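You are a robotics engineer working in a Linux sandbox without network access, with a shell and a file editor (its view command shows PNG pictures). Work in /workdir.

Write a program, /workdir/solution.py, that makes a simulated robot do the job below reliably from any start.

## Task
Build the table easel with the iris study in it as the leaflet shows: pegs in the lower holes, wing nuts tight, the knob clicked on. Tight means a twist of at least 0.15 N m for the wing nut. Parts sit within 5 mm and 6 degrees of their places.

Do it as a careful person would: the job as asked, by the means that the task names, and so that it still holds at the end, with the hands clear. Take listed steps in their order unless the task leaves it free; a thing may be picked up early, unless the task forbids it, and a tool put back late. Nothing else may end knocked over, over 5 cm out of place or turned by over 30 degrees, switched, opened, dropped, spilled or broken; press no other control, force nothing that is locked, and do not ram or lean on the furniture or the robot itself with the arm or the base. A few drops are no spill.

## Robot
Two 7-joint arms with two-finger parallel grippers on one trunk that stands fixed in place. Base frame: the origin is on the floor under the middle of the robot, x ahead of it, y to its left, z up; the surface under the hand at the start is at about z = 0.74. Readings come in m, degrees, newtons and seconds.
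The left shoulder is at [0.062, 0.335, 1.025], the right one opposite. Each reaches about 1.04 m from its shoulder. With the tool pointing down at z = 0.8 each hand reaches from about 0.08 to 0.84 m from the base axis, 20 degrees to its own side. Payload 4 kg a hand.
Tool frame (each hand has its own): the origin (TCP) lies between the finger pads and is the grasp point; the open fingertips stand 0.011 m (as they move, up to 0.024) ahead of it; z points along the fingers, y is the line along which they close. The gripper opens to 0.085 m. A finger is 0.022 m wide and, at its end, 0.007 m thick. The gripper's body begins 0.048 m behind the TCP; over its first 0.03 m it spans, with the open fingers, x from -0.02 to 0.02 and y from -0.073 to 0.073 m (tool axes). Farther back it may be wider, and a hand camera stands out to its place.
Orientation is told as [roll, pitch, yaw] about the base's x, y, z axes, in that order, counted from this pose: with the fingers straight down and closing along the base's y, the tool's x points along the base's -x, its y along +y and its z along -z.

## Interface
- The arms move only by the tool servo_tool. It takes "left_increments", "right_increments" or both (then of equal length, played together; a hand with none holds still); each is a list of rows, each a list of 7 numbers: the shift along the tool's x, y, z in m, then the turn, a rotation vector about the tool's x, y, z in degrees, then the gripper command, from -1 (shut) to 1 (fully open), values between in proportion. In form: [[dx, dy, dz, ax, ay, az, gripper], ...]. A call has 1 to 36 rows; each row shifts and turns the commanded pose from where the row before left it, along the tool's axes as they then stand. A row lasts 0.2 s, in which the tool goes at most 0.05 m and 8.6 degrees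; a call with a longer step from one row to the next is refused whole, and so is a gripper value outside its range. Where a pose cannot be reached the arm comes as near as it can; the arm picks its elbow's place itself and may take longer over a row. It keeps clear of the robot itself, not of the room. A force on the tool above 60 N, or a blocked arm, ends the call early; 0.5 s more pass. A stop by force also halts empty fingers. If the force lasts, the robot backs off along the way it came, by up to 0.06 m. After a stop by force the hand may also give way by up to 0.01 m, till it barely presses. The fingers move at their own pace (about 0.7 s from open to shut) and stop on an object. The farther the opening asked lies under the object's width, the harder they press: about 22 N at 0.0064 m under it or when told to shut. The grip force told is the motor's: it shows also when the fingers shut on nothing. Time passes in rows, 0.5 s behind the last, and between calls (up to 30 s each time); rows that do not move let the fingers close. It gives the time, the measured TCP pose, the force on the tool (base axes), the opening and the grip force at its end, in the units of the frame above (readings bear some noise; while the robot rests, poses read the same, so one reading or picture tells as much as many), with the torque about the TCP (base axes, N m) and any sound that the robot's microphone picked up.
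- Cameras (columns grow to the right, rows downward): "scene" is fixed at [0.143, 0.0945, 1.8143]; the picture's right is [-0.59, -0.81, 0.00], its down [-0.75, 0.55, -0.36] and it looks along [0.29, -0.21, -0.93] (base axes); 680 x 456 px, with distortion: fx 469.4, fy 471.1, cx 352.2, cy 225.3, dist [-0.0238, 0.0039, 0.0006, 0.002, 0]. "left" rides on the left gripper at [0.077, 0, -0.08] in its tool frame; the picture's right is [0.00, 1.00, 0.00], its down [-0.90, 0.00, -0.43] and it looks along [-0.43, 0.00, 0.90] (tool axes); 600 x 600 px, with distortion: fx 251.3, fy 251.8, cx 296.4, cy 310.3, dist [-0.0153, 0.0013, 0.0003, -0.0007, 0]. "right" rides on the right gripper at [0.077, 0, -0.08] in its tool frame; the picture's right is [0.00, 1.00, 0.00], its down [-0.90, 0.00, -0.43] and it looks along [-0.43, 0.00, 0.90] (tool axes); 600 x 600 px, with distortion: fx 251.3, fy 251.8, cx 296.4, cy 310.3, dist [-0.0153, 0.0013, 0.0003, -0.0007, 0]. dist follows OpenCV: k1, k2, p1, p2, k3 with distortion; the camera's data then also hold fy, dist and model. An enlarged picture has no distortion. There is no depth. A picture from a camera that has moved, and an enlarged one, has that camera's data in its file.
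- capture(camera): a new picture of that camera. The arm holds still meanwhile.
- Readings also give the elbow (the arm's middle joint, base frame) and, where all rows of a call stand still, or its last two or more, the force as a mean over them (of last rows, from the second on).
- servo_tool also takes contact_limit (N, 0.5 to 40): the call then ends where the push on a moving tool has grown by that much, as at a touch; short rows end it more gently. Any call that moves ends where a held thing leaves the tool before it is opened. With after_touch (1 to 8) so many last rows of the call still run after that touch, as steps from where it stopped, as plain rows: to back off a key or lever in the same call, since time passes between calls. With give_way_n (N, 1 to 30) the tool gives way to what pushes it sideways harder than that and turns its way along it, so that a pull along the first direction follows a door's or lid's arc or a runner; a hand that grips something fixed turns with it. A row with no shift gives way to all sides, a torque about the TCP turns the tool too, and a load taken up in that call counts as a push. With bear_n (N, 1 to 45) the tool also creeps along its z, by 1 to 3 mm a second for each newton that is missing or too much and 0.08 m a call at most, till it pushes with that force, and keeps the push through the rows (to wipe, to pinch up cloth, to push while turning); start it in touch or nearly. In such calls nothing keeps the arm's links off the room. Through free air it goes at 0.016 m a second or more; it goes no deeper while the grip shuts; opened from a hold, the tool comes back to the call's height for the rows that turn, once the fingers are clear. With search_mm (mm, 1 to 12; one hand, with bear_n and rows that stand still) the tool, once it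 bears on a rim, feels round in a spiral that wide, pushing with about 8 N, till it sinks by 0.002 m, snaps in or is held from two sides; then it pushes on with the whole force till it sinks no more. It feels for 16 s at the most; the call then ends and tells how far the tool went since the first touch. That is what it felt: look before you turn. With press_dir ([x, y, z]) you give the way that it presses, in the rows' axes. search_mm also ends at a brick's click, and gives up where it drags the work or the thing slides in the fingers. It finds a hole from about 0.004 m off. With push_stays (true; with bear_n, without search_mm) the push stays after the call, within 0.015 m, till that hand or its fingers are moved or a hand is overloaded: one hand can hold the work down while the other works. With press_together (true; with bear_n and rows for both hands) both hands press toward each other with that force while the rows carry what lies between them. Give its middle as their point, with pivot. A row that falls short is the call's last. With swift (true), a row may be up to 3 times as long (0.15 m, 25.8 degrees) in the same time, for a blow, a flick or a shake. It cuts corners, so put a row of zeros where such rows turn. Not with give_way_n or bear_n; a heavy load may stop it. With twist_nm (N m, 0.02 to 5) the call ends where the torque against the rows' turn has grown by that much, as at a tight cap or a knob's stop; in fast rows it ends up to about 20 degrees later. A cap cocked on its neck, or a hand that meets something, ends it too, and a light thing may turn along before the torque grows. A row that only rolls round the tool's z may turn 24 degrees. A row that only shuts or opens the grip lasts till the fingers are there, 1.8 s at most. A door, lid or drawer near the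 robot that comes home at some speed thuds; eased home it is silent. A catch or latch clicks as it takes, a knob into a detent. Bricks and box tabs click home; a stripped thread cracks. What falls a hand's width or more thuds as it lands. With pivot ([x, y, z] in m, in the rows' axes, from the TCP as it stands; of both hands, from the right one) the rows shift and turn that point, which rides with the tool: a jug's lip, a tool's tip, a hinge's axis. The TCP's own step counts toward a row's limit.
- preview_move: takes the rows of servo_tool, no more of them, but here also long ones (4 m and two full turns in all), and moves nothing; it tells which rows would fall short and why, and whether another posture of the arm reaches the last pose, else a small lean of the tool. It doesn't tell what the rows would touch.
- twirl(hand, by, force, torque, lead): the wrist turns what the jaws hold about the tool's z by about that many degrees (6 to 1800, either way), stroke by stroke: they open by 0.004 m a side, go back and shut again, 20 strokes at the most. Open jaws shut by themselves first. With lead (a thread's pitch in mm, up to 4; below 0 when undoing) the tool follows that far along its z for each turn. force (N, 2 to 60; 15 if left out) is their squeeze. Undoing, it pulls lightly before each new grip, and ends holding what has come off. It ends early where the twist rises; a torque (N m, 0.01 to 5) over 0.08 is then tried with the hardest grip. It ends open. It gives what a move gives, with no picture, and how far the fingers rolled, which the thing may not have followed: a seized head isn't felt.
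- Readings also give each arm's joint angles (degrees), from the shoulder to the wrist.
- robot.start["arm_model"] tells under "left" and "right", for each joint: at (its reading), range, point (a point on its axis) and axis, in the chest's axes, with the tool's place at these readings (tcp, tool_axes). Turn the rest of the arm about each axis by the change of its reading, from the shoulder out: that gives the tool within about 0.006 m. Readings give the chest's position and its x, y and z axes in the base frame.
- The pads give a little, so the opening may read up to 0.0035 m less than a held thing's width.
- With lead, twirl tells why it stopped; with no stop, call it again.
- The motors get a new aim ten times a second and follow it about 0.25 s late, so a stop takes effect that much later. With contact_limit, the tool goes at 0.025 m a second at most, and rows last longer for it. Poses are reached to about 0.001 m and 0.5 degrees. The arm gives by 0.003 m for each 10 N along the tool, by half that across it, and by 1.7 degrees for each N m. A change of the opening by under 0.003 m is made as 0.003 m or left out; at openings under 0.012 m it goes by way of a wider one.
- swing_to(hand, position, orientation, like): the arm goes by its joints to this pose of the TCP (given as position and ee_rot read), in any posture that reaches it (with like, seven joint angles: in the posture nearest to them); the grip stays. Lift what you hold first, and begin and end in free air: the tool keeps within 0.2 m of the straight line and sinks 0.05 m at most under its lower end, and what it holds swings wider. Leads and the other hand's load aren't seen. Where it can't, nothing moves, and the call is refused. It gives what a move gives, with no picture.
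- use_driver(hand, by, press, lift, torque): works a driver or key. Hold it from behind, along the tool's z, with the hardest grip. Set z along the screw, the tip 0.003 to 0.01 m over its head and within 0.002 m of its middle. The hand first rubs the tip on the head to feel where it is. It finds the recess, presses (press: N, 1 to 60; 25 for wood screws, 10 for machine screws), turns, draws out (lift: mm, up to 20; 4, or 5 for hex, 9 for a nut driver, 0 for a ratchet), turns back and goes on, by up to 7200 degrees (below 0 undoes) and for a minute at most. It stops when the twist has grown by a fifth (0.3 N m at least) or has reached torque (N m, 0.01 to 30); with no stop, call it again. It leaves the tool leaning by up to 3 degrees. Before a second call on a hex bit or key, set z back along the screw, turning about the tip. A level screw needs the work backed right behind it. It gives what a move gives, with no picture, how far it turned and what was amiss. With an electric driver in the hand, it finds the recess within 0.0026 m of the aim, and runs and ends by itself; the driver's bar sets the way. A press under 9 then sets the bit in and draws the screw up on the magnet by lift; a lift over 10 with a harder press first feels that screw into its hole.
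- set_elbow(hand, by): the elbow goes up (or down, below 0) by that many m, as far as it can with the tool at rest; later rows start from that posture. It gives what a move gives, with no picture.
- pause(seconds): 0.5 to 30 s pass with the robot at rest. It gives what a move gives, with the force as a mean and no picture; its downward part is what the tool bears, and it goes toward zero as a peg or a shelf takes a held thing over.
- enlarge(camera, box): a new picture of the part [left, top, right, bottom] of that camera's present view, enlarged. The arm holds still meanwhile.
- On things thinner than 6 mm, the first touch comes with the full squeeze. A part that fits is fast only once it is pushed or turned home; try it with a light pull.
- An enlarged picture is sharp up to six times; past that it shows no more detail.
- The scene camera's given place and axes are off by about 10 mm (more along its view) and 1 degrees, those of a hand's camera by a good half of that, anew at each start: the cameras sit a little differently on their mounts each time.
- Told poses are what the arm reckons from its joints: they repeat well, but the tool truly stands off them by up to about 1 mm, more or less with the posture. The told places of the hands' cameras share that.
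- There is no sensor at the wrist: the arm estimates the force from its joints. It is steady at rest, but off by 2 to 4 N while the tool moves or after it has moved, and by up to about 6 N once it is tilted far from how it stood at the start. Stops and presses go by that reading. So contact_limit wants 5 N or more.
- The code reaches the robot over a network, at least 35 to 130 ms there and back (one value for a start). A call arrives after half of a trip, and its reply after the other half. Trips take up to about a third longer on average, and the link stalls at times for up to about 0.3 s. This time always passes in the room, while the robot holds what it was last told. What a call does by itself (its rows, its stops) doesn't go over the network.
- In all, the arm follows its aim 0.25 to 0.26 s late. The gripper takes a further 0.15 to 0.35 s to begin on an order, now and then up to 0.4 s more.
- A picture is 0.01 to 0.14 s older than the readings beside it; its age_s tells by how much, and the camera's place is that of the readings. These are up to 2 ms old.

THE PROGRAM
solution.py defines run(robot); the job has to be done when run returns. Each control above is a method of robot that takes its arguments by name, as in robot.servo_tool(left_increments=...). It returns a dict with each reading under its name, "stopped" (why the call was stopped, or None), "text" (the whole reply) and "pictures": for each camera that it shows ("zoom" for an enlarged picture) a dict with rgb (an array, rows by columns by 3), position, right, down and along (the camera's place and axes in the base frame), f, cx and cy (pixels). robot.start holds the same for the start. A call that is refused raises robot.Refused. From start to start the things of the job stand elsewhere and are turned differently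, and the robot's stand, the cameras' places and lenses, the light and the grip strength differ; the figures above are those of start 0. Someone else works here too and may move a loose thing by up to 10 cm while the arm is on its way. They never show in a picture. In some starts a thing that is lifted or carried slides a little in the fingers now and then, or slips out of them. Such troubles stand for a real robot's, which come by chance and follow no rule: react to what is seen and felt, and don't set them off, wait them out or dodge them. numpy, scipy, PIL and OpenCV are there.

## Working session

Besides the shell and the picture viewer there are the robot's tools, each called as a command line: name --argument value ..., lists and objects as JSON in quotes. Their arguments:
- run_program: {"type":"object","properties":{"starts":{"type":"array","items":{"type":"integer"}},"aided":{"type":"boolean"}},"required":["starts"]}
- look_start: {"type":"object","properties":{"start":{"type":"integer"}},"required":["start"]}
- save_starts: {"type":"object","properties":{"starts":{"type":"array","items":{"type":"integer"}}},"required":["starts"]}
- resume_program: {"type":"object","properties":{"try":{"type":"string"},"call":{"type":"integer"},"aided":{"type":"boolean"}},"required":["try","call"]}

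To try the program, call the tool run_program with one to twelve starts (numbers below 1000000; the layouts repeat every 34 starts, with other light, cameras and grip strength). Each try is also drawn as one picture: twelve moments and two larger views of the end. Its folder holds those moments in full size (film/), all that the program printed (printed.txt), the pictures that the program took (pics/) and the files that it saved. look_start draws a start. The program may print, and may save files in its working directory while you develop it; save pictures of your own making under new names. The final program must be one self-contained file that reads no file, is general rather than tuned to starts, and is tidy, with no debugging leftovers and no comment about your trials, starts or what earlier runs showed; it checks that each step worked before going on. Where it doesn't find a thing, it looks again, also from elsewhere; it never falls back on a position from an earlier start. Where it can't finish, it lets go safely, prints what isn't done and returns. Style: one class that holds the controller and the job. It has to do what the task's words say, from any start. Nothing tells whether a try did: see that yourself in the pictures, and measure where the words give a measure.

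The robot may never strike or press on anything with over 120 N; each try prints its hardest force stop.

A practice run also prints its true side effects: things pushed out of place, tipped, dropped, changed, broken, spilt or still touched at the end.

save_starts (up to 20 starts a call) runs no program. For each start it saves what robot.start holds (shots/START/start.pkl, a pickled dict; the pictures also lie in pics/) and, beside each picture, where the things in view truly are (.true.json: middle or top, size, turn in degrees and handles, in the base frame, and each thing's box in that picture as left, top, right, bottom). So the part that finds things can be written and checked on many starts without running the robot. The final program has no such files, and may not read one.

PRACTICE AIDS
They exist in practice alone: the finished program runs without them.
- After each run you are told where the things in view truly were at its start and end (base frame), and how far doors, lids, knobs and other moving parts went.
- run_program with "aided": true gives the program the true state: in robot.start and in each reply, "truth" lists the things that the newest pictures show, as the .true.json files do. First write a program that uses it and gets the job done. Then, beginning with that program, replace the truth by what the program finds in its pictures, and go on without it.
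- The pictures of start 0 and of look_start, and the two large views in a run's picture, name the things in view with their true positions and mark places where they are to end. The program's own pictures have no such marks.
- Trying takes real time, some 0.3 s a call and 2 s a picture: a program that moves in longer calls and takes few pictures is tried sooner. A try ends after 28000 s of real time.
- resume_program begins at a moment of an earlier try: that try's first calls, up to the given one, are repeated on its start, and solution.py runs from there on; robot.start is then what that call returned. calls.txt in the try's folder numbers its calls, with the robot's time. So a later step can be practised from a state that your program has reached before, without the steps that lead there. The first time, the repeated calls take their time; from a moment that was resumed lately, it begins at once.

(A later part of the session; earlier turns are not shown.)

```bash
cd /workdir; ls; cat build.sh; cat dev/log.py; cat dev/aid.py; wc -l src/*
```

```text
build.sh
dev
old
pics
runs
shots
solution.py
src
start0
#!/bin/bash
# usage: build.sh [dev files...]
cd /workdir; cat src/[a-z]_*.py "$@" > solution.py; python3 -c "import ast;ast.parse(open('/workdir/solution.py').read())"; wc -l solution.py

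import traceback,sys
np.set_printoptions(suppress=True,linewidth=220)
_fit=fit
LAST=[None]; T0=time.time()
def fit(arrange,spread,reaches,others,start=None):
    r=_fit(arrange,spread,reaches,others,start); r.sights=[(v,cam,f,T,others(k,v)) for k,v,cam,f,T in arrange(r.numbers)]; LAST[0]=r; return r
_Base=EaselBuilder
class EaselBuilder(_Base):
    calls=0; truth=(); resumed=False
    def __init__(s,robot):
        if 'arm_model' in robot.start and len(robot.start.get('pictures',{}))==3 and robot.start['time']<.1: super().__init__(robot)
        else:
            load_state(s,open('/workdir/dev/resume.txt').read().strip()); s.robot=robot; s.resumed=True
            if 'left_position' in robot.start: s.reply=robot.start
    def survey(s):
        if s.resumed: s.resumed=False; return
        try: s.tb(super().survey)
        finally:
            s.log('survey done; missing',[p.name for p in s.missing()],'mounts',*[np.r_[h.mount[:3,3]*1e3,np.degrees(rotation_vector(h.mount[:3,:3]))] for h in s.hands])
    def log(s,*a):
        print(f"[{s.reply['time']:.0f} #{s.calls}]",*[np.round(x,2) if isinstance(x,(np.ndarray,float)) else x for x in a])
    def call(s,control,**a):
        s.calls+=1; r=super().call(control,**a)
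        if 'truth' in r: s.truth=r['truth']; s.watch()
        extra=[l for l in r['text'].split('\n') if not l.startswith(('left_','right_','chest','time','left joints','right joints'))]
        if control not in('enlarge','capture') and (r['stopped'] or 'heard' in r['text'] or 'short' in r['text']):
            h=s.hands['right_increments' in a or a.get('hand')=='right']
            s.log('    call',control,[f.name for f in traceback.extract_stack()[-6:-1] if f.name not in('call','follow','go')][-3:],'F',s.reading(h,'force'),str(r['stopped'])[:70],re.findall('heard:[^\n]*',r['text']),[l[:200] for l in extra if 'short' in l])
        return r
    def watch(s):
        if s.site is None or s.done<6: return
        s.pegs=getattr(s,'pegs',{})
        for k in s.truth:
            if k['name'] in('ledge peg','picture ledge'):
                c=apply(inverse(s.site),k['centre'])*1e3; key=k['name'],k['name']=='ledge peg' and c[0]>0
                v=np.r_[c,(k['yaw']-heading(s.site[:3,0])+90)%180-90,k['tilt']]
                if 55<c[2]<90 and abs(c[1])<30 and (key not in s.pegs or abs(v[2]-s.pegs[key][2])>.9 or abs(v[3:]-s.pegs[key][3:]).max()>2.5):
                    s.pegs[key]=v; s.log('    TRUE',k['name'],v.round(1))
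    def draw(s,r,tag):
        views={id(v):v for v,*_ in r.sights}
        for i,v in enumerate(views.values()):
            old=v.pose; v.pose=next(c for vv,c,*_ in r.sights if vv is v)
            cv2.imwrite(f'f{s.calls:04d}_{tag}{i or ""}.jpg',draw_fit(v,[(f,T,o) for vv,_,f,T,o in r.sights if vv is v],label=f'{tag} t={s.reply["time"]:.0f} n={r.count} {r.share:.2f}'),[cv2.IMWRITE_JPEG_QUALITY,88]); v.pose=old
    def terr(s,p):
        c=s.centre(p); T=[(np.array(k['centre'])-c) for k in s.truth if TRUE_NAMES.get(k['name'])==p.name]
        return min(T,key=np.linalg.norm)*1e3 if T else ''
    def advance(s):
        dump_state(s,f'state{s.calls}.pkl'); t=time.process_time()
        try: super().advance()
        except Trouble: raise
        except Exception: traceback.print_exc(file=sys.stdout); raise
    def choose_site(s):
        t=time.process_time(); super().choose_site(); s.log('site',s.site[:2,3],heading(s.site[:3,0]),'done',s.done,'cpu',time.process_time()-t)
    def plan(s):
        t=time.process_time(); m=super().plan()
        if m.tool is None: s.log('PLAN shove',m.part.name,m.hand.name,float(m.cost),tdesc(m.way[1]),tdesc(m.way[2])); return m
        s.log('PLAN',s.done,m.part.name,m.hand.name,'seat' if m.step else 'stage',float(m.cost),'w',round(m.width*1e3),tdesc(m.part.pose@m.tool),'|',tdesc(m.goal@m.tool),'cpu',time.process_time()-t); return m
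    def rated(s,name,pose,views,sag=0.,without=None):
        g=super().rated(name,pose,views,sag,without); who=sys._getframe(1).f_code.co_name
        if sys._getframe(3).f_code.co_name=='look_over' or sys._getframe(2).f_code.co_name=='look_over' and who!='verify':
            g.fit=LAST[0]; g.was=pose; s.gs.append(g)
        elif who=='verify':
            s.vs.append(f"{name} {g.mark:.2f}" if g.sighted else f"({name} {g.share:.2f})")
        return g
    def likeliest(s,p,views,sag=0.):
        s.gs=[]; g=super().likeliest(p,views,sag)
        if s.gs: s.log('  look',p.name,'mark',g.mark,g.sighted,'share',float(g.share),'scores',[round(x.score) for x in s.gs],'up',g.pose[2,:3],'moved',(g.pose-g.was)[:2,3]*1e3,apart(g.pose,g.was)[1],'true',s.terr(g)); s.draw(g.fit,'look_'+p.name)
        return g
    def verify(s,view,parts,least):
        s.vs=[]; super().verify(view,parts,least)
        if parts: s.log('  verify',view.camera,', '.join(s.vs))
    def detect(s,view,views,least,any_way=False,sag=0.):
        before=s.missing(); t=time.process_time(); super().detect(view,views,least,any_way,sag)
        new=[p for p in before if p.pose is not None]
        if before and (new or any_way): s.log('  detect',view.camera,least,[(p.name,np.round(s.centre(p),3).tolist()) for p in new],'cpu',time.process_time()-t)
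    def lose(s,p):
        if sys._getframe(1).f_code.co_name!='survey': s.log('  LOSE',p.name,sys._getframe(1).f_code.co_name)
        super().lose(p)
    def calibrate(s,views,rough):
        r=super().calibrate(views,rough); s.log('calibrate',r.count,float(r.share)); return r
    def check_hold(s,h,*a):
        old=h.hold; v=super().check_hold(h,*a); d=old@inverse(h.hold); d=h.hold@inverse(old)
        s.log('  hold',bool(v),s.rr.count,float(s.rr.share),'slid',(apply(h.hold,h.load.sort.form.middle)-apply(old,h.load.sort.form.middle))*1e3,np.degrees(rotation_vector(d[:3,:3])),'true',s.terr(h.load)); s.draw(s.rr,'hold_'+h.load.name); return v
    def refit(s,views,parts,*a):
        s.rr=super().refit(views,parts,*a)
        if sys._getframe(1).f_code.co_name not in('check_hold','see_from_above'): s.log('  easel',s.rr.count,float(s.rr.share),s.rr.numbers*1e3); s.draw(s.rr,'easel')
        return s.rr
    def measure(s,m,*a):
        r=super().measure(m,*a); off=inverse(s.target(m.step)@m.step.seat@m.turn)@m.part.pose; R=(m.step.seat@m.turn)[:3,:3]
        s.log('  meas',sys._getframe(1).f_code.co_name,'off',R@off[:3,3]*1e3,R@np.degrees(rotation_vector(off[:3,:3])),'part',np.array(r.seen[id(m.part)]),'mates',*[np.array(r.seen[id(s.parts[n])]) for n,_ in m.step.mates],'F',s.reading(m.hand,'force')); s.draw(r,'meas_'+m.part.name); return r
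    def peek(s,m):
        s.log('  insight',np.linalg.eigvalsh(s.insight(m,m.hand.aim)).ravel()); super().peek(m)
    def push(s,h,pose):
        left=super().push(h,pose)
        if left>.0015: s.log('  push',sys._getframe(1).f_code.co_name,'left',left*1e3,'F',s.reading(h,'force'))
        return left
    def is_seated(s,views):
        ok=super().is_seated(views); p=s.built()[-1]; st=LEAFLET[s.done-1]; d=inverse(s.site@st.seat)@p.pose
        s.log('  seated',ok,p.name,np.array(LAST[0].seen[id(p)]),st.seat[:3,:3]@d[:3,3]*1e3,np.degrees(rotation_vector(d[:3,:3])),'true',s.terr(p)); s.draw(LAST[0],'seated_'+p.name); return ok
    def see_from_above(s,h,p):
        try: z=super().see_from_above(h,p); s.log('  above',p.name,np.array(LAST[0].seen[id(p)]),z*1e3,LAST[0].numbers[:4]*1e3,'true',s.terr(p)); return z
        finally: s.draw(LAST[0],'above_'+p.name)
    def twist(s,h,rows,**o):
        st=super().twist(h,rows,**o)
        s.log('    twist',round(st[0]),'q7',float(s.joints(h)[6]),'sq',float(s.reading(h,'gripper_force')),'open',float(s.reading(h,'opening'))*1e3,'T',s.reading(h,'wrist_torque')); return st
    def follow(s,h,poses,**o):
        st=super().follow(h,poses,**o); d,a=apart(s.tool(h),poses[-1])
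        if not st and (d>.003 or a>2): s.log('    OFF',[f.name for f in traceback.extract_stack()[-5:-1]],d*1e3,a,'F',s.reading(h,'force'),s.joints(h),s.reply['text'].split('\n')[0][:200])
        return st
    def swing(s,h,pose,joints,splits=2):
        s.log('    swing',splits,h.name,np.round(s.joints(h)),'->',np.round(joints),'load' if h.load else ''); super().swing(h,pose,joints,splits)
    def tb(s,f,*a):
        try: return f(*a)
        except Trouble: raise
        except Exception: traceback.print_exc(file=sys.stdout); raise
    def review(s): s.log('REVIEW'); s.tb(super().review)
    def back_off(s): s.tb(super().back_off)
    def finish(s):
        dump_state(s,f'state{s.calls}.pkl'); super().finish(); s.log('END cpu',time.process_time(),'wall',time.time()-T0,'MB',__import__('resource').getrusage(0).ru_maxrss//1024)

# ---- dev aids
import json,pickle,time,os
TRUE_NAMES={'weighted easel sole':'sole','easel foot':'foot','easel upright':'upright','ledge peg':'peg','picture ledge':'ledge','top rail':'rail','easel mast':'mast','iris study':'study','picture clamp':'clamp','brush trough':'trough','wing nut':'nut','mast knob':'knob'}
def true_things(s):
    t={}
    for c in ('scene','left','right'):
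        for k in json.load(open(f'/workdir/shots/{s}/pics/000_{c}.true.json'))['things']:
            t[(k['name'],tuple(k['centre']))]=k
    return list(t.values())
def true_pose(k):
    n=TRUE_NAMES[k['name']]; R=turn('z',k['yaw'])
    if k['tilt']>45: R=R@(turn('y',-90) if n=='mast' else turn('x',-90 if n=='upright' else 90))
    T=R.copy(); T[:3,3]=np.array(k['centre'])-R[:3,:3]@KINDS[n].form.middle
    T[2,3]+=.74+.006*(n=='study')-apply(T,corners(KINDS[n].form.bounds))[:,2].min()
    return n,T
def true_parts(s):
    return [Record(name=n,sort=KINDS[n],pose=T,step=None) for n,T in map(true_pose,true_things(s))]
class FakeRobot:
    class Refused(Exception): pass
    def __init__(s,n): s.start=pickle.load(open(f'/workdir/shots/{n}/start.pkl','rb'))
def tdesc(T):
    return f"({T[0,3]:.3f},{T[1,3]:.3f},{T[2,3]:.3f}) tilt {np.degrees(np.arccos(np.clip(-T[2,2],-1,1))):.0f} dir {heading(T[:3,2]):.0f} camup {T[2,0]:.1f}"
def draw_fit(view,items,result=None,label=''):
    im=view.image[:,:,::-1].copy()
    for form,T,oth in items:
        s=edge_samples(view,form,T,oth,gap=5)
        if not len(s.uv): continue
        off,st=edge_matches(view,s,2); ok=((np.abs(off)<1.5)&(st>0)).any(1)
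        for u,k in zip(s.uv,ok): cv2.circle(im,tuple(np.round(u*16).astype(int)),14,(0,255,0) if k else (255,0,255),-1,cv2.LINE_AA,4)
    cv2.putText(im,label,(4,im.shape[0]-6),0,.5,(0,255,255),1)
    return im
class _P(pickle.Pickler):
    def persistent_id(s,o):
        if type(o) is Record:
            for k,v in KINDS.items():
                if o is v: return ('kind',k)
                if o is v.form: return ('form',k)
            for i,v in enumerate(LEAFLET):
                if o is v: return ('step',i)
        if o is s.owner: return ('self',0)
class _U(pickle.Unpickler):
    def persistent_load(s,p): return {'kind':lambda k:KINDS[k],'form':lambda k:KINDS[k].form,'step':lambda i:LEAFLET[i],'self':lambda _:s.owner}[p[0]](p[1])
def dump_state(owner,f,extra=None):
    d={k:v for k,v in vars(owner).items() if k not in('robot','reply')}; d['reply']={k:v for k,v in owner.reply.items() if k not in('pictures','truth')}
    for v in [d.get('scene')]+[h.lens for h in d['hands']]:
        if hasattr(v,'slopes'): del v.slopes
    with open(f,'wb') as o: p=_P(o); p.owner=owner; p.dump((d,extra))
def load_state(owner,f):
    with open(f,'rb') as o: u=_U(o); u.owner=owner; d,extra=u.load()
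    vars(owner).update(d); return extra
   199 src/a_geom.py
   203 src/b_arm.py
   184 src/c_vision.py
   200 src/d_parts.py
   199 src/e_find.py
    95 src/m_class.py
   186 src/n_move.py
   394 src/o_plan.py
    95 src/p_look.py
   101 src/q_calib.py
   235 src/r_survey.py
   459 src/s_handle.py
   120 src/t_job.py
  2670 total
```

```bash
cd /workdir; cat src/m_class.py src/t_job.py
```

```text
# ---------------------------------------------------------------- the job

class Trouble(Exception):
    """A step went amiss and has to be thought out anew."""


def first_of(things):
    return next(filter(None, things), None)


WIDE_OPEN = 0.085
LIFT = 0.07
FLOOR_ROOM = 0.0007
GRAZE = 0.0025
TOUCH = 6.0
PATIENCE = 45
HANDY = np.array([0.47, -0.05])
CAMERA = frame(Rotation.from_matrix([[0, -0.902, -0.431], [1, 0, 0], [0, -0.431, 0.902]]).as_matrix(), (0.077, 0, -0.08))
EASEL_ROOM = np.array([block(214, 54, (0, 28)), block(180, (-88, 78), (0, 52))])
RACK = block(72, 52, (-6, 13))
RACK_FLOOR = 0.006
CHEST = block((-150, 155), 920, (780, 905))
POLE = block(80, 80, (905, 1900))

# A foot that catches above this height is off along the sole; one that catches below it, across the sole.
NOTCH_CATCH = 0.0142

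# The pads turn a wing nut as paddles, one on each wing; their squeeze times 0.055 m is the twist.
PADDLE_OPENING = 0.017
CLEAR_OF_WINGS = 0.044
PADDLE_HEIGHT = 0.2045
TIGHT_SQUEEZE = 4.8
TIGHT_HEIGHT = 0.202
KNOB_TOP = 0.273

# The way of a fingertip that pushes a peg home, in mm from the peg's end; it rises, to lift the peg's head.
PEG_PUSH = ((0, -55, 10), (0, -13, -2.5), (0, 2, 1))


class EaselBuilder:
    """Drives the robot and builds the easel.

    parts lists the parts in the order of the leaflet; the first so many that are done stand in
    the easel, whose frame is the site. A part that has to be looked for has no pose.
    """

    def __init__(self, robot):
        self.robot, self.reply = robot, robot.start
        chest = np.array(robot.start['chest position'])
        self.hands = [Record(name=name, arm=make_arm(robot.start['arm_model'][name], chest), opening=WIDE_OPEN,
                             load=None, hold=None, width=0.0, origin=None, escape=[], mount=np.eye(4), doubt=1.0,
                             pictures=0) for name in ('left', 'right')]
        for hand in self.hands:
            hand.aim = self.tool(hand)
            hand.lens = make_view(robot.start['pictures'][hand.name], hand.name)
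            hand.camera = inverse(hand.aim) @ hand.lens.told
        self.scene = make_view(robot.start['pictures']['scene'], 'scene')
        self.scene_mount = np.eye(4)
        self.height = 0.74
        self.middle = on_plane(self.scene, self.scene.centre, self.height)
        head = block(140, 140, 140) + self.scene.told[:3, 3, None]
        self.fixtures = {'robot': placed(np.array([CHEST, POLE, head]), np.eye(4))[0]}
        self.table = self.site = self.reserved = self.cover = None
        self.parts = [Record(name=step.name, sort=KINDS[step.name], pose=None, last=self.middle, shunned=[],
                             hemmed=(None, False), room=np.zeros((0, 5, 3)), layings=0, shoves=0, fast=step.name not in ('nut', 'knob')) for step in LEAFLET]
        self.done, self.mirages = 0, []
        self.clicked = self.unsure = False
        self.random = np.random.default_rng(1)

    def built(self):
        return self.parts[:self.done]

    def loose(self):
        return [part for part in self.parts[self.done:] if part.pose is not None]

    def missing(self):
        return [part for part in self.parts if part.pose is None]

    def number(self, part):
        return next(i for i, each in enumerate(self.parts) if each is part)

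    @staticmethod
    def centre(part):
        return apply(part.pose, part.sort.form.middle)

    def lose(self, part):
        if part.pose is not None:
            part.last, part.pose, part.layings = self.centre(part), None, 0

    def disbelieve(self, part):
        """Takes a part for lost; whatever looks like it in the same place counts for less from now on."""
        self.mirages.append((part.name, self.centre(part)))
        self.lose(part)

    # ------------------------------------------------------------ the job

    def advance(self):
        """Does the next thing that brings the easel on."""
        part = next((part for part in self.built()[::-1] if not part.fast), None)
        if part:
            self.unsure = True
            {'nut': self.tighten, 'knob': self.click_on, 'peg': self.push_home}[part.name](part)
            self.unsure = False
            return
        name = LEAFLET[self.done].name
        if any(part.last is not None for part in self.missing()) or all(part.name != name for part in self.loose()):
            self.search()
        if all(part.name != name for part in self.loose()):
            raise Trouble(f'the {name} is not to be found')
        if self.site is None:
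            self.choose_site()
            return
        move = self.plan()
        if move.tool is None:
            self.shove(move)
            return
        self.pick(move)
        if move.step and self.done:
            self.clicked, self.unsure = False, True
            self.seat(move)
            self.unsure = False
        else:
            self.lay(move.hand, move.goal, move.tool, move.place, move.lean)
            if move.step:
                self.enter(move.part)
                self.site = move.part.pose
        move.part.shunned = []

    def back_off(self):
        """Draws the hands out of where they are, and lays what they hold back where it came from."""
        for hand in self.hands:
            way, hand.escape = hand.escape, []
            if way and hand.load is None and self.reading(hand, 'gripper_force') > 1:
                self.set_jaws(hand, self.reading(hand, 'opening') + FINGER_ROOM)
            if not all(self.push(hand, pose) < 0.012 for pose in way) and hand.load is not None:
                part = hand.load
                self.let_go(hand, -LIFT * hand.aim[:3, 2])
                self.lose(part)
            if hand.load is not None:
                self.lay(hand, hand.origin.pose, inverse(hand.origin.pose) @ hand.origin.tool, hand.origin.joints)

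    def set_down(self, hand):
        """Lowers what a hand still holds till it touches, and lets go of it there."""
        if hand.load is not None:
            self.push(hand, moved(hand.aim, (self.height - hand.aim[2, 3]) * UP))
            self.let_go(hand, LIFT * UP)

    def relocate(self, views):
        """Finds the easel in the views, wherever near its site it has been shoved; tells how well it shows."""
        spots = plane_grid(self.site[:3, 3], 0.12, 0.003).reshape(-1, 3)
        yaws, starts = heading(self.site[:3, 0]) + np.arange(-36, 37, 1.5), []
        for view, (part, step) in itertools.product(views, zip(self.built()[:3], LEAFLET)):
            stuff = foreground(view, part.sort.tone, (), self.height)
            places = best_places(view, stuff, outline_of(part.sort, step.seat), spots, yaws, 2)
            starts += [inverse(self.site) @ place for place, _ in places]
        self.level()
        return self.refit(views, self.built(), self.site, (4, 4, 1, 0, 0, 3), starts, 0.006).share

    def review(self):
        """Looks at the easel from two sides, to tell whether its last part has left it or the next has fallen in."""
        height = max(self.centre(part)[2] for part in self.built())
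        views = self.look_around(self.hands, np.array([*self.site[:2, 3], (height + self.height) / 2]), 0.3, [(20, 40)] * 2)
        self.unsure = False
        if not views:
            return
        if self.relocate(views) < 0.5 and self.done == 1:
            self.lose(self.parts[0])
            self.site, self.done = None, 0
        elif self.done > 1 and not self.is_seated(views):
            self.lose(self.built()[-1])
            self.done -= 1
        elif self.done < len(LEAFLET):
            step = LEAFLET[self.done]
            for part in [part for part in self.missing() if part.name == step.name][:1]:
                part.pose = self.target(step) @ step.seat
                starts = [turn('z', angle) for angle in range(15, 180, 15) if part.name == 'nut']
                result = self.refit(views, [part], part.pose, PLAY[part.name], starts, 0.003)
                if result.count > 20 and result.share > 0.65:
                    part.last = None
                    self.enter(part)
                else:
                    part.pose = None

    def is_finished(self):
        return self.done == len(LEAFLET) and all(part.fast for part in self.parts)

    def build(self):
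        """Builds the easel; after a trouble it backs off, looks again and goes on, as long as its patience lasts."""
        spent, tasks = [0] * (len(LEAFLET) + 1), [self.survey]
        while (tasks or not self.is_finished()) and max(spent) < PATIENCE:
            task = tasks.pop(0) if tasks else self.advance
            spent[self.done] += 1
            try:
                task()
            except Exception as trouble:
                print(f'With {self.done} parts in place: {trouble}.')
                tasks = [self.back_off] + [self.survey] * ('unseen' in self.fixtures) + [self.review] * self.unsure

    def finish(self):
        """Lets go of everything, clears the hands away and tells what is not done."""
        for hand, task in itertools.product(self.hands, (lambda _: self.back_off(), self.set_down, self.park)):
            try:
                task(hand)
            except Exception as trouble:
                print(f'While clearing away: {trouble}.')
        undone = [part.name for number, part in enumerate(self.parts) if number >= self.done or not part.fast]
        print('Not done: ' + ', '.join(undone) + '.' if undone else 'The easel is built.')


def run(robot):
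    builder = EaselBuilder(robot)
    builder.build()
    builder.finish()
```

```bash
cd /workdir; cat src/s_handle.py
```

```text
    # ------------------------------------------------------------ taking parts and laying them down

    def pick(self, move):
        """Takes a part from the table and lifts it."""
        hand, part, opening = move.hand, move.part, min(move.width + FINGER_ROOM, WIDE_OPEN)
        self.park(self.other(hand))
        hand.opening = min(hand.opening, opening)
        planned = part.pose @ move.tool
        self.travel(hand, moved(planned, LIFT * UP), move.pick)
        if not self.look_over(hand, part):
            raise Trouble(f'the {part.name} lies otherwise than it seemed')
        self.glance()
        part.shunned.append((hand, move.tool))
        tool = part.pose @ move.tool
        way = [moved(tool, height * UP) for height in (0.05, 0.03, 0.015, 0.0)]
        gap = clearance(placed(hand_boxes(move.width, FINGER_ROOM), way), self.obstacles(part)).min()
        if gap < -0.0007 or track(hand.arm, self.joints(hand), way) is None:
            raise Trouble(f'the {part.name} has to be taken in another way')
        hand.opening, hand.escape = opening, [way[1], hand.aim]
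        self.run_through(hand, [hand.aim, *straight(hand.aim, way[0], 0.02), *straight(way[0], way[1], 0.007)])
        graze = GRAZE * (part.name == 'nut' and move.width > 0.02)
        if self.push(hand, moved(tool, -graze * UP)) > 0.003 + graze:
            raise Trouble(f'the fingers met something on their way to the {part.name}')
        self.set_jaws(hand, 0.0)
        if not -0.0035 < self.reading(hand, 'opening') - move.width < 0.002:
            self.set_jaws(hand, opening)
            self.lose(part)
            raise Trouble(f'the {part.name} did not come between the fingers')
        slip = inverse(self.tool(hand)) @ part.pose @ move.tool
        hand.hold = nudge((slip[0, 3], 0, slip[2, 3], 0, rotation_vector(slip[:3, :3])[1], 0)) @ inverse(move.tool)
        hand.load, hand.width = part, move.width
        hand.origin = Record(pose=part.pose, tool=tool, joints=move.pick)
        lifted = [moved(hand.aim, height * UP) for height in (0.004, 0.01, 0.025, 0.045, LIFT)]
        self.run_through(hand, lifted)
        hand.escape = []

    def check_hold(self, hand, around=np.zeros((0, 3))):
        """Measures anew how a part sits in the fingers, where it may have slid; returns the view if it can be made out."""
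        part = hand.load
        view = self.picture(hand, np.vstack([apply(self.tool(hand) @ hand.hold, corners(part.sort.form.bounds)), around]), 20)
        part.pose = view.tool @ hand.hold
        pace = min(np.ptp(part.sort.form.bounds, axis=1).max() / 8, 0.008)
        tips = (-26, -13, 13, 26) if part.name == 'nut' else (-7, 7)
        starts = [shift(*way * pace) for way in np.array([(1, 0, 0), (-1, 0, 0), (0, 0, 1), (0, 0, -1)])]
        pads = view.tool @ shift(0, 0, fingertip(hand.width) - 0.008)
        pivot = frame(pads[:3, :3], self.centre(part)) if part.sort.small else pads
        roll = 8 if part.name == 'nut' and hand.width > 0.02 else 0.4
        result = self.refit([view], [part], pivot, (3, 0.4, 3, roll, 4, roll),
                            starts + [turn('y', angle) for angle in tips], 0.6 * pace)
        if result.count > 8 and result.share < 0.45:
            return None
        part.pose = unrolled(part.pose, view.tool @ hand.hold) if part.name == 'nut' else part.pose
        hand.hold = inverse(view.tool) @ part.pose
        return view

    def let_go(self, hand, way_out):
        part, hand.load = hand.load, None
        part.pose, hand.escape = self.tool(hand) @ hand.hold, [moved(hand.aim, way_out)]
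        self.set_jaws(hand, hand.width + FINGER_ROOM)
        self.run_through(hand, [moved(hand.aim, way_out * share) for share in (0.06, 0.15, 0.3, 0.5, 0.75, 1)])
        hand.escape = []

    def lay(self, hand, goal, grasp, joints, lean=np.eye(4)):
        """Sets the held part down on the table, where it rights itself from its lean."""
        part = hand.load
        self.travel(hand, moved(goal @ grasp, LIFT * UP), joints)
        tool = goal @ inverse(hand.hold) if self.check_hold(hand) else goal @ grasp
        if apart(tool, goal @ grasp)[1] > 15 or track(hand.arm, self.joints(hand), straight(hand.aim, tool)) is None:
            tool = goal @ grasp
        spare = min(lowest(placed(hand_boxes(hand.width), tool))[0] - FLOOR_ROOM,
                    lowest(placed(part.sort.form.hull, tool @ hand.hold))[0] + 0.001) - self.height
        tool, hand.escape = moved(tool, -min(spare, 0.001) * UP), [hand.aim]
        above = moved(tool, 0.05 * UP)
        self.run_through(hand, straight(hand.aim, above) + straight(above, moved(tool, 0.02 * UP), 0.015))
        self.push(hand, tool)
        self.let_go(hand, LIFT * UP)
        drift = self.centre(part) - apply(goal, part.sort.form.middle)
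        part.pose, part.layings = moved(goal @ inverse(lean), drift * (1, 1, 0)), part.layings + 1
        self.look_over(hand, part)

    def shove(self, move):
        """Pushes a part along the table; afterwards it has to be found anew."""
        hand, part, (above, start, end) = move.hand, move.part, move.way
        self.bring(hand, above, move.pick)
        planned = self.centre(part)
        self.look_over(hand, part)
        self.set_jaws(hand, 0.0)
        start, hand.escape = moved(start, self.centre(part) - planned), [above]
        part.shoves += 1
        if self.push(hand, start) > 0.003:
            raise Trouble(f'the fingers met something on their way to the {part.name}')
        hand.escape = [start, above]
        self.push(hand, end)
        self.run_through(hand, straight(hand.aim, start, 0.02) + straight(start, above, 0.02))
        part.pose, hand.escape = move.goal, []
        self.set_jaws(hand, WIDE_OPEN)
        self.lose(part)

    # ------------------------------------------------------------ seating a part

    def level(self):
        """Draws the measured easel toward its true form, standing flat on the table."""
        flat = shift(*self.site[:2, 3], self.height) @ turn('z', heading(self.site[:3, 0]))
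        for part, step in zip(self.built(), LEAFLET):
            local = inverse(self.site) @ part.pose
            part.pose = flat @ (local if part.name == 'nut' else between(step.seat, local, 0.5))
        self.site, self.cover = flat, None

    def target(self, step):
        """The easel's frame as the parts that take a step's part tell it."""
        frames = [self.parts[number].pose @ inverse(LEAFLET[number].seat) for number, _ in step.mates]
        if len(frames) == 1:
            return frames[0]
        points = [apply(each, point) for each, (_, point) in zip(frames, step.mates)]
        middle = np.mean([point for _, point in step.mates], 0)
        return shift(*np.mean(points, 0)) @ turn('z', heading(points[1] - points[0])) @ shift(*-middle)

    def before_seat(self, move, offset):
        """The tool's pose with the held part at an offset from its seat."""
        return self.target(move.step) @ shift(*offset) @ move.step.seat @ move.turn @ inverse(move.hand.hold)

    def entries(self, step):
        """Points round the places where a step's part enters the easel."""
        return np.concatenate([apply(self.site, point + corners(block(60, 60, 60))) for _, point in step.mates])

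    def easel_groups(self):
        return [(self.built(), self.site, PLAY['sole'])] + [
            ([part], part.pose @ shift(0, 0, 0.02 * (part.name in ('upright', 'mast'))), PLAY[part.name])
            for part in self.built()[1:]]

    def measure(self, move, unrest=0.15, shove=0.0):
        """Measures the held part and the easel in one picture, adding to what the last pictures told.

        Meanwhile the parts may have used that share of their play, and the easel may have been shoved so far.
        """
        hand, part = move.hand, move.part
        points = apply(self.tool(hand) @ hand.hold, corners(part.sort.form.bounds))
        tall = np.ptp(points[:, 2]) > 0.1
        view = self.picture(hand, np.vstack([self.entries(move.step), points[:0] if tall else points]))
        part.pose = view.tool @ hand.hold
        if shove:
            lever = np.sign(move.step.seat[0, 3]) * 0.185
            starts = [turn('z', np.degrees(way / lever)) for way in np.linspace(shove, 0, 3, endpoint=False)]
            self.refit([view], self.built(), self.site @ shift(-0.62 * lever), (1, 1, 0, 0, 0, 0.4), starts, 0.002)
        groups = [([part], view.tool, (1.5, 0.4, 1.5, 0.4, 2, 0.4))] + self.easel_groups()
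        if self.cover is not None:
            groups = [(members, pivot, np.multiply(spread, unrest if k else 0.4))
                      for k, (members, pivot, spread) in enumerate(groups)]
        result = self.adjust([view], groups, 0.003, cover=self.cover)
        self.accept(result)
        self.cover, hand.hold = result.cover, inverse(view.tool) @ part.pose
        return result

    def across(self, step):
        """The two directions across a part's way into its seat, and the direction out of it."""
        out = self.site[:3, :3] @ unit(step.leads[0])
        return np.array([self.site[:3, 0], np.cross(out, self.site[:3, 0])]), out

    def insight(self, move, tool):
        """For each part that takes the held one, how much a picture from this pose would tell of its place."""
        hand, step = move.hand, move.step
        view = Record(**{**vars(hand.lens), 'pose': tool @ hand.camera @ hand.mount,
                         'blockers': [(hand_boxes(hand.width)[:9], tool, 0.0),
                                      (move.part.sort.form.solids, tool @ hand.hold, -0.001)]})
        tables = []
        for number, point in step.mates:
            mate = self.parts[number]
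            others = [(part.sort.form.solids, part.pose, -0.0004) for part in self.built() if part is not mate]
            samples = edge_samples(view, mate.sort.form, mate.pose, others, 3)
            points = apply(mate.pose, samples.points)
            near = np.linalg.norm(points - apply(self.site, point), axis=1) < 0.045
            rows = np.array([((project(view, points + MM * side) - samples.uv) * samples.normal).sum(1)[near]
                             for side in self.across(step)[0]])
            tables.append(rows @ rows.T)
        return np.array(tables)

    def peek(self, move):
        """Where the held part hides the places it has to enter, looks at them from beside."""
        hand, step = move.hand, move.step
        known = self.insight(move, hand.aim)

        def doubt(tables):
            return (1 / (1 + np.linalg.eigvalsh(tables))).sum()

        if np.linalg.eigvalsh(known).min() > 6:
            return
        outer = self.before_seat(move, step.leads[-1])
        self.run_through(hand, straight(hand.aim, outer, 0.015))
        fixed = np.concatenate([self.obstacles(move.part), self.arm_boxes(self.other(hand))])
        choices = []
        for x, y in itertools.product((-0.14, -0.07, 0, 0.07, 0.14), (-0.06, 0, 0.06)):
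            pose = moved(outer, self.site[:3, :3] @ (x, y, 0))
            way = straight(outer, pose, 0.01)
            path = track(hand.arm, self.joints(hand), way[3::4] + way[-1:])
            boxes = np.concatenate([placed(hand_boxes(hand.width), way), placed(move.part.sort.form.hull, way @ hand.hold)], 1)
            if path is not None and path[:, 3].min() > 15 and clearance(boxes, fixed).min() > 0.01:
                choices.append((pose, self.insight(move, pose)))
        for _ in range(2):
            pose, tables = min(choices, key=lambda choice: doubt(known + choice[1]), default=(outer, 0))
            if np.linalg.eigvalsh(known).min() > 6 or doubt(known + tables) > 0.7 * doubt(known):
                break
            self.run_through(hand, straight(hand.aim, outer, 0.03) + straight(outer, pose, 0.03))
            hand.escape, known = [outer], known + tables
            self.measure(move)
        self.run_through(hand, straight(hand.aim, self.before_seat(move, step.leads[-1]), 0.03))

    def approach(self, move):
        """Brings the held part before its seat, and measures both."""
        hand, step = move.hand, move.step
        lead = self.site[:3, :3] @ step.leads[-1]
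        self.travel(hand, moved(move.goal @ move.tool, lead), move.place)
        self.level()
        view = self.check_hold(hand, self.entries(step))
        if view is None:
            raise Trouble(f'the {move.part.name} sits askew in the fingers')
        self.find_easel(view, self.site[:3, 3])
        self.level()
        way = [self.before_seat(move, offset) for offset in (*step.leads[::-1], (0, 0, 0))]
        if (clearance(placed(hand_boxes(hand.width), way), self.obstacles(move.part)).min() < -0.002
                or track(hand.arm, self.joints(hand), straight(hand.aim, way[1]) + straight(*way[1:])) is None):
            raise Trouble(f'the {move.part.name} cannot be seated as it sits in the fingers')
        hand.escape = [way[0]]
        self.run_through(hand, straight(hand.aim, way[0], 0.01) + straight(way[0], way[1], 0.01))
        self.measure(move)
        self.peek(move)
        self.run_through(hand, straight(hand.aim, self.before_seat(move, step.leads[0]), 0.01))

    def off_seat(self, move):
        """How far the held part is from its seat."""
        return (self.tool(move.hand) - self.before_seat(move, (0, 0, 0)))[:3, 3]

    def drive(self, move, offset):
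        """Pushes the held part gently along its way, so far off its middle; returns where it caught, if it did.

        A peg that catches shoves the light easel along unfelt. So it goes in by stages, with a look after each.
        """
        hand, peg, out = move.hand, move.step.name == 'peg', self.across(move.step)[1]
        for stage in (0.012, 0.006, -0.0005) if peg else (-0.002,):
            self.push(hand, moved(self.before_seat(move, (0, 0, 0)), offset + stage * out))
            off = self.off_seat(move)
            if off @ out < max(stage, 0) + move.step.slack:
                self.measure(move, 0.7, 0.006 * peg)
                if self.off_seat(move) @ out < max(stage, 0) + move.step.slack + 0.001 * (not peg):
                    continue
            back = np.linalg.norm(move.step.leads[0]) - self.off_seat(move) @ out if peg else 0.005
            self.run_through(hand, straight(hand.aim, moved(hand.aim, back * out), 0.005))
            self.measure(move, 0.7, -0.006 * peg)
            return off
        return None

    def insert(self, move):
        """Brings the held part into its seat; where it catches, tries the likeliest place beside."""
        hand, step = move.hand, move.step
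        sides, out = self.across(step)
        sight = sides @ unit(apply(self.site, step.mates[0][1]) - (hand.aim @ hand.camera)[:3, 3])
        doubt = 0.00087 ** 2 * (np.eye(2) + 2 * np.outer(sight, sight))
        offsets = plane_grid(np.zeros(3), 0.00301, 0.0001)[..., :2]
        belief = (1 + (offsets @ np.linalg.inv(doubt) * offsets).sum(2)) ** -2.5
        self.measure(move)
        for attempt in range(5 if step.name == 'peg' else 9):
            chance = ndimage.gaussian_filter(ndimage.uniform_filter(belief, 11), 2.5)
            offset = offsets.reshape(-1, 2)[chance.argmax()] @ sides
            aim = moved(self.before_seat(move, (0, 0, 0)), offset + out * (self.off_seat(move) @ out))
            hand.escape = [self.before_seat(move, lead) for lead in step.leads]
            for _ in range(1 if attempt else 2):
                self.run_through(hand, [moved(aim, out * more * MM) for more in (5, 5, 2, -1)])
            self.run_through(hand, [moved(aim, 0.003 * out)] * 2)
            caught = self.drive(move, offset)
            if caught is None:
                return
            for place, weight in ((caught, 0.8), (offset, 0.35)):
                fits = 1 / (1 + np.exp((np.abs(offsets - sides @ place) - 0.0005) / 0.0001))
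                if step.name != 'foot':
                    belief *= 1 - weight * fits.prod(2)
                elif caught @ out > NOTCH_CATCH:
                    belief *= 1 - weight * fits[..., 0]
                else:
                    belief *= 1 - weight * (1 - fits[..., 0] * (1 - fits[..., 1]))
        raise Trouble(f'the {move.part.name} does not go into its seat')

    def enter(self, part):
        """Counts a part as built in."""
        number = self.number(part)
        self.parts[number], self.parts[self.done] = self.parts[self.done], part
        seat = self.site @ LEAFLET[self.done].seat
        if part.name != 'nut':
            part.pose = min(part.pose @ part.sort.alike, key=lambda pose: apart(pose, seat)[1])
        if part.name not in ('nut', 'peg'):
            part.pose = moved(part.pose, (seat[2, 3] - part.pose[2, 3]) * UP)
        self.done += 1
        if self.done in PEG_CHECKS:
            for peg in self.parts[5:7]:
                peg.fast = False

    def seat(self, move):
        hand, part = move.hand, move.part
        self.approach(move)
        self.insert(move)
        self.let_go(hand, move.exit)
        self.enter(part)
        if not self.is_seated([self.picture(hand, apply(part.pose, corners(part.sort.form.bounds + (-0.03, 0.03))))]):
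            raise Trouble(f'the {part.name} is not seen in its seat')

    def is_seated(self, views):
        """Measures the easel in the views; tells whether nothing speaks against its last part being in its seat."""
        part, step = self.built()[-1], LEAFLET[self.done - 1]
        result = self.adjust(views, self.easel_groups(), 0.003)
        count, share = result.seen[id(part)]
        if count >= 12 and share < 0.4:
            return False
        self.accept(result)
        return np.linalg.norm((part.pose - self.site @ step.seat)[:2, 3]) < 0.005

    # ------------------------------------------------------------ making fast

    def see_from_above(self, hand, part):
        """Measures the easel and a part on its top; returns the part's height in the easel."""
        view = self.picture(hand, apply(part.pose, corners(block(70, 70, (-20, 30)))))
        self.find_easel(view, part.pose[:3, 3])
        starts = [turn('z', angle) for angle in (-30, -15, 15, 30) if part.name == 'nut']
        if self.refit([view], [part], part.pose, (0.7, 0.7, 1.5, 0, 0, 8), starts, 0.002).share < 0.35:
            raise Trouble(f'the {part.name} is not seen in its seat')
        return (inverse(self.site) @ part.pose)[2, 3]

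    def tighten(self, nut):
        """Turns a wing nut down with the pads as paddles, half a turn a stroke, till the twist is well over what is asked."""
        def spot():
            return np.array([*nut.pose[:2, 3], self.site[2, 3] + PADDLE_HEIGHT])

        def centred():
            """The pose straight over the nut, with the tool's heading as it is."""
            return shift(*spot()) @ turn('z', heading(-hand.aim[:3, 0])) @ frame(FINGERS_DOWN) @ shift(0, 0, -fingertip(0.01))

        wings = heading(nut.pose[:3, 0])
        stand = self.from_above(spot(), (wings, wings + 180), self.obstacles(nut), CLEAR_OF_WINGS, (-140, 45))
        if stand is None:
            raise Trouble('the nut is out of reach from above')
        hand = stand.hand
        self.bring(hand, moved(stand.pose, 0.025 * UP), stand.joints)
        self.set_jaws(hand, CLEAR_OF_WINGS)
        self.see_from_above(hand, nut)
        hand.escape = [hand.aim]
        self.run_through(hand, [moved(centred(), 0.018 * UP)])
        if self.push(hand, centred()) > 0.003:
            raise Trouble('the fingers met something beside the nut')
        self.set_jaws(hand, PADDLE_OPENING)
        strokes, wary, turned = 0, 0, max(90 + self.joints(hand)[6] * hand.arm.signs[6], 0)
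        for _ in range(120):
            if turned > (230 if wary else 170):
                strokes, turned = strokes + 1, turned - 180
                nut.pose = (shift(*nut.pose[:2, 3], max(nut.pose[2, 3] - 0.0005, self.site[2, 3] + TIGHT_HEIGHT))
                            @ turn('z', heading(hand.aim[:3, 0]) + 32))
                back = [(0, CLEAR_OF_WINGS)] + [(-22.5, CLEAR_OF_WINGS)] * 8
                if strokes % 4 == 1:
                    self.twist(hand, back)
                    self.see_from_above(hand, nut)
                    self.run_through(hand, [moved(centred(), 0.003 * UP), centred()])
                    back = []
                self.twist(hand, back + [(0, PADDLE_OPENING)])
            if wary:
                angle, stopped = self.twist(hand, [(5, PADDLE_OPENING), (0, PADDLE_OPENING)])
            else:
                rows = int((180 - turned) / 20.5) + 1
                angle, stopped = self.twist(hand, [((180 - turned) / rows, PADDLE_OPENING)] * rows, twist_nm=0.25)
            squeeze, turned = self.reading(hand, 'gripper_force'), turned + angle
            if squeeze > TIGHT_SQUEEZE or strokes > 20:
                break
            if stopped:
                self.run_through(hand, [centred()])
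            wary = 4 if stopped or squeeze > 1.6 else max(wary - 1, 0)
        nut.pose = shift(*nut.pose[:2, 3], self.site[2, 3] + TIGHT_HEIGHT) @ turn('z', heading(hand.aim[:3, 0]) + 38)
        self.set_jaws(hand, CLEAR_OF_WINGS)
        self.run_through(hand, straight(hand.aim, moved(hand.aim, 0.03 * UP), 0.01))
        hand.escape = []
        if self.see_from_above(hand, nut) > TIGHT_HEIGHT + 0.002 or squeeze <= TIGHT_SQUEEZE:
            raise Trouble('the nut is not tight yet')
        nut.fast = True

    def peg_pusher(self, peg):
        """The best hand, opening, posture and way (in the easel's frame) for one fingertip to reach a peg's end."""
        end = apply(LEAFLET[self.number(peg)].seat, (0, -0.0035, 0.02))
        turns = np.array([turn('z', 90 + yaw) @ turn('y', 90 + pitch) @ turn('z', roll) for yaw, pitch, roll
                          in itertools.product(range(-60, 61, 15), range(5, 46, 10), range(0, 360, 30))])
        near = np.concatenate([placed(part.sort.form.body, self.site @ step.seat @ shift(0, 0, -0.002 * (step.name == 'ledge')))[0]
                               for part, step in zip(self.built(), LEAFLET) if part is not peg])
        around = np.concatenate([*self.fixtures.values()] + [hull_at(part.sort, part.pose) for part in self.loose()])
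        best = Record(cost=np.inf)
        for opening in (0.0, 0.036, 0.06, WIDE_OPEN):
            boxes, tools = hand_boxes(opening), turns.copy()
            pad = corners(boxes[0]) @ tools[:, :3, :3].swapaxes(1, 2)
            foremost = pad[..., 1:2] > pad[..., 1:2].max(1, keepdims=True) - 0.0005
            tools[:, :3, 3] = end - (pad * foremost).sum(1) / foremost.sum(1)
            ways = np.array([shift(*offset) @ tools for offset in np.array(PEG_PUSH) * MM])
            moving = [placed(boxes, self.site @ poses) for poses in ways]
            gap = np.min([[clearance(each, near, 0.005), clearance(each, around) - 0.005, lowest(each) - self.height - 0.005]
                          for each in moving], (0, 1))
            ways, gap = ways[:, gap > 0.001], gap[gap > 0.001]
            for hand in self.hands if len(gap) else ():
                first, last = (postures(hand.arm, self.site @ ways[k]) for k in (0, -1))
                cost = np.max([strain(hand.arm, q) + 99 * ~(np.abs(q - first).max(2) < 45) for q in (first, last)], 0)
                cost += np.abs(np.nan_to_num(first) - self.joints(hand)).max(2) / 200 + (0.006 / gap)[:, None]
                for i, k in zip(*np.unravel_index(np.argsort(cost, None)[:40], cost.shape)):
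                    links = link_boxes(hand.arm, np.nan_to_num([first[i, k], last[i, k]]))[:, 1:]
                    if (cost[i, k] < min(best.cost, 50) and clearance(links, around).min() > 0.02
                            and lowest(links).min() > self.height + 0.02):
                        best = Record(cost=cost[i, k], hand=hand, opening=opening, way=ways[:, i], joints=first[i, k])
        return best if np.isfinite(best.cost) else None

    def push_home(self, peg):
        """Pushes a peg back that has crept out under the ledge; once it is home, the easel gives way."""
        stand = self.peg_pusher(peg)
        if stand is None:
            raise Trouble('the peg is out of reach')
        hand, seat = stand.hand, LEAFLET[self.number(peg)].seat
        hand.opening = stand.opening
        self.bring(hand, self.site @ stand.way[0], stand.joints)
        around = apply(self.site @ shift(*seat[:3, 3]), corners(block(120, 100, 120)))
        self.find_easel(self.picture(hand, around), self.site[:3, 3])
        way = self.site @ stand.way
        hand.escape = [way[1], way[0]]
        self.run_through(hand, straight(hand.aim, way[0], 0.01) + straight(way[0], way[1], 0.01))
        self.go(hand, way[2], 0.003, contact_limit=2 * TOUCH)
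        pushed = self.tool(hand)
        self.run_through(hand, straight(hand.aim, way[1], 0.005) + straight(way[1], way[0], 0.02))
        hand.escape = []
        self.find_easel(self.picture(hand, around), apply(self.site, (-0.6 * seat[0, 3], 0, 0)))
        short = (stand.way[2] - inverse(self.site) @ pushed)[1, 3] - PEG_PUSH[2][1] * MM
        if short > 0.002:
            raise Trouble('the peg is not home')
        peg.fast = True

    def click_on(self, knob):
        """Presses the knob down with the shut fingertips till it clicks."""
        def spot():
            return apply(knob.pose, (0, 0, knob.sort.form.bounds[2, 1]))

        stand = self.from_above(spot(), range(0, 360, 15), self.obstacles(knob), 0.0)
        if stand is None:
            raise Trouble('the knob is out of reach from above')
        hand, planned = stand.hand, spot()
        self.bring(hand, moved(stand.pose, 0.025 * UP), stand.joints)
        self.see_from_above(hand, knob)
        self.set_jaws(hand, 0.0)
        pose, hand.escape = moved(stand.pose, spot() - planned), [hand.aim]
        self.run_through(hand, [moved(pose, height * UP) for height in (0.02, 0.012, 0.005)])
        self.push(hand, moved(pose, -0.002 * UP))
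        for _ in range(14):
            if self.clicked or self.reading(hand, 'force')[2] > 32:
                break
            self.run_through(hand, [moved(hand.aim, -0.0015 * UP)] * 3)
        pressed = self.reading(hand, 'force')[2] > 32
        self.run_through(hand, straight(hand.aim, hand.escape[0], 0.01))
        hand.escape = []
        self.set_jaws(hand, CLEAR_OF_WINGS)
        self.see_from_above(hand, knob)
        if not self.clicked and not pressed:
            raise Trouble('the knob has not clicked')
        knob.fast = True
```

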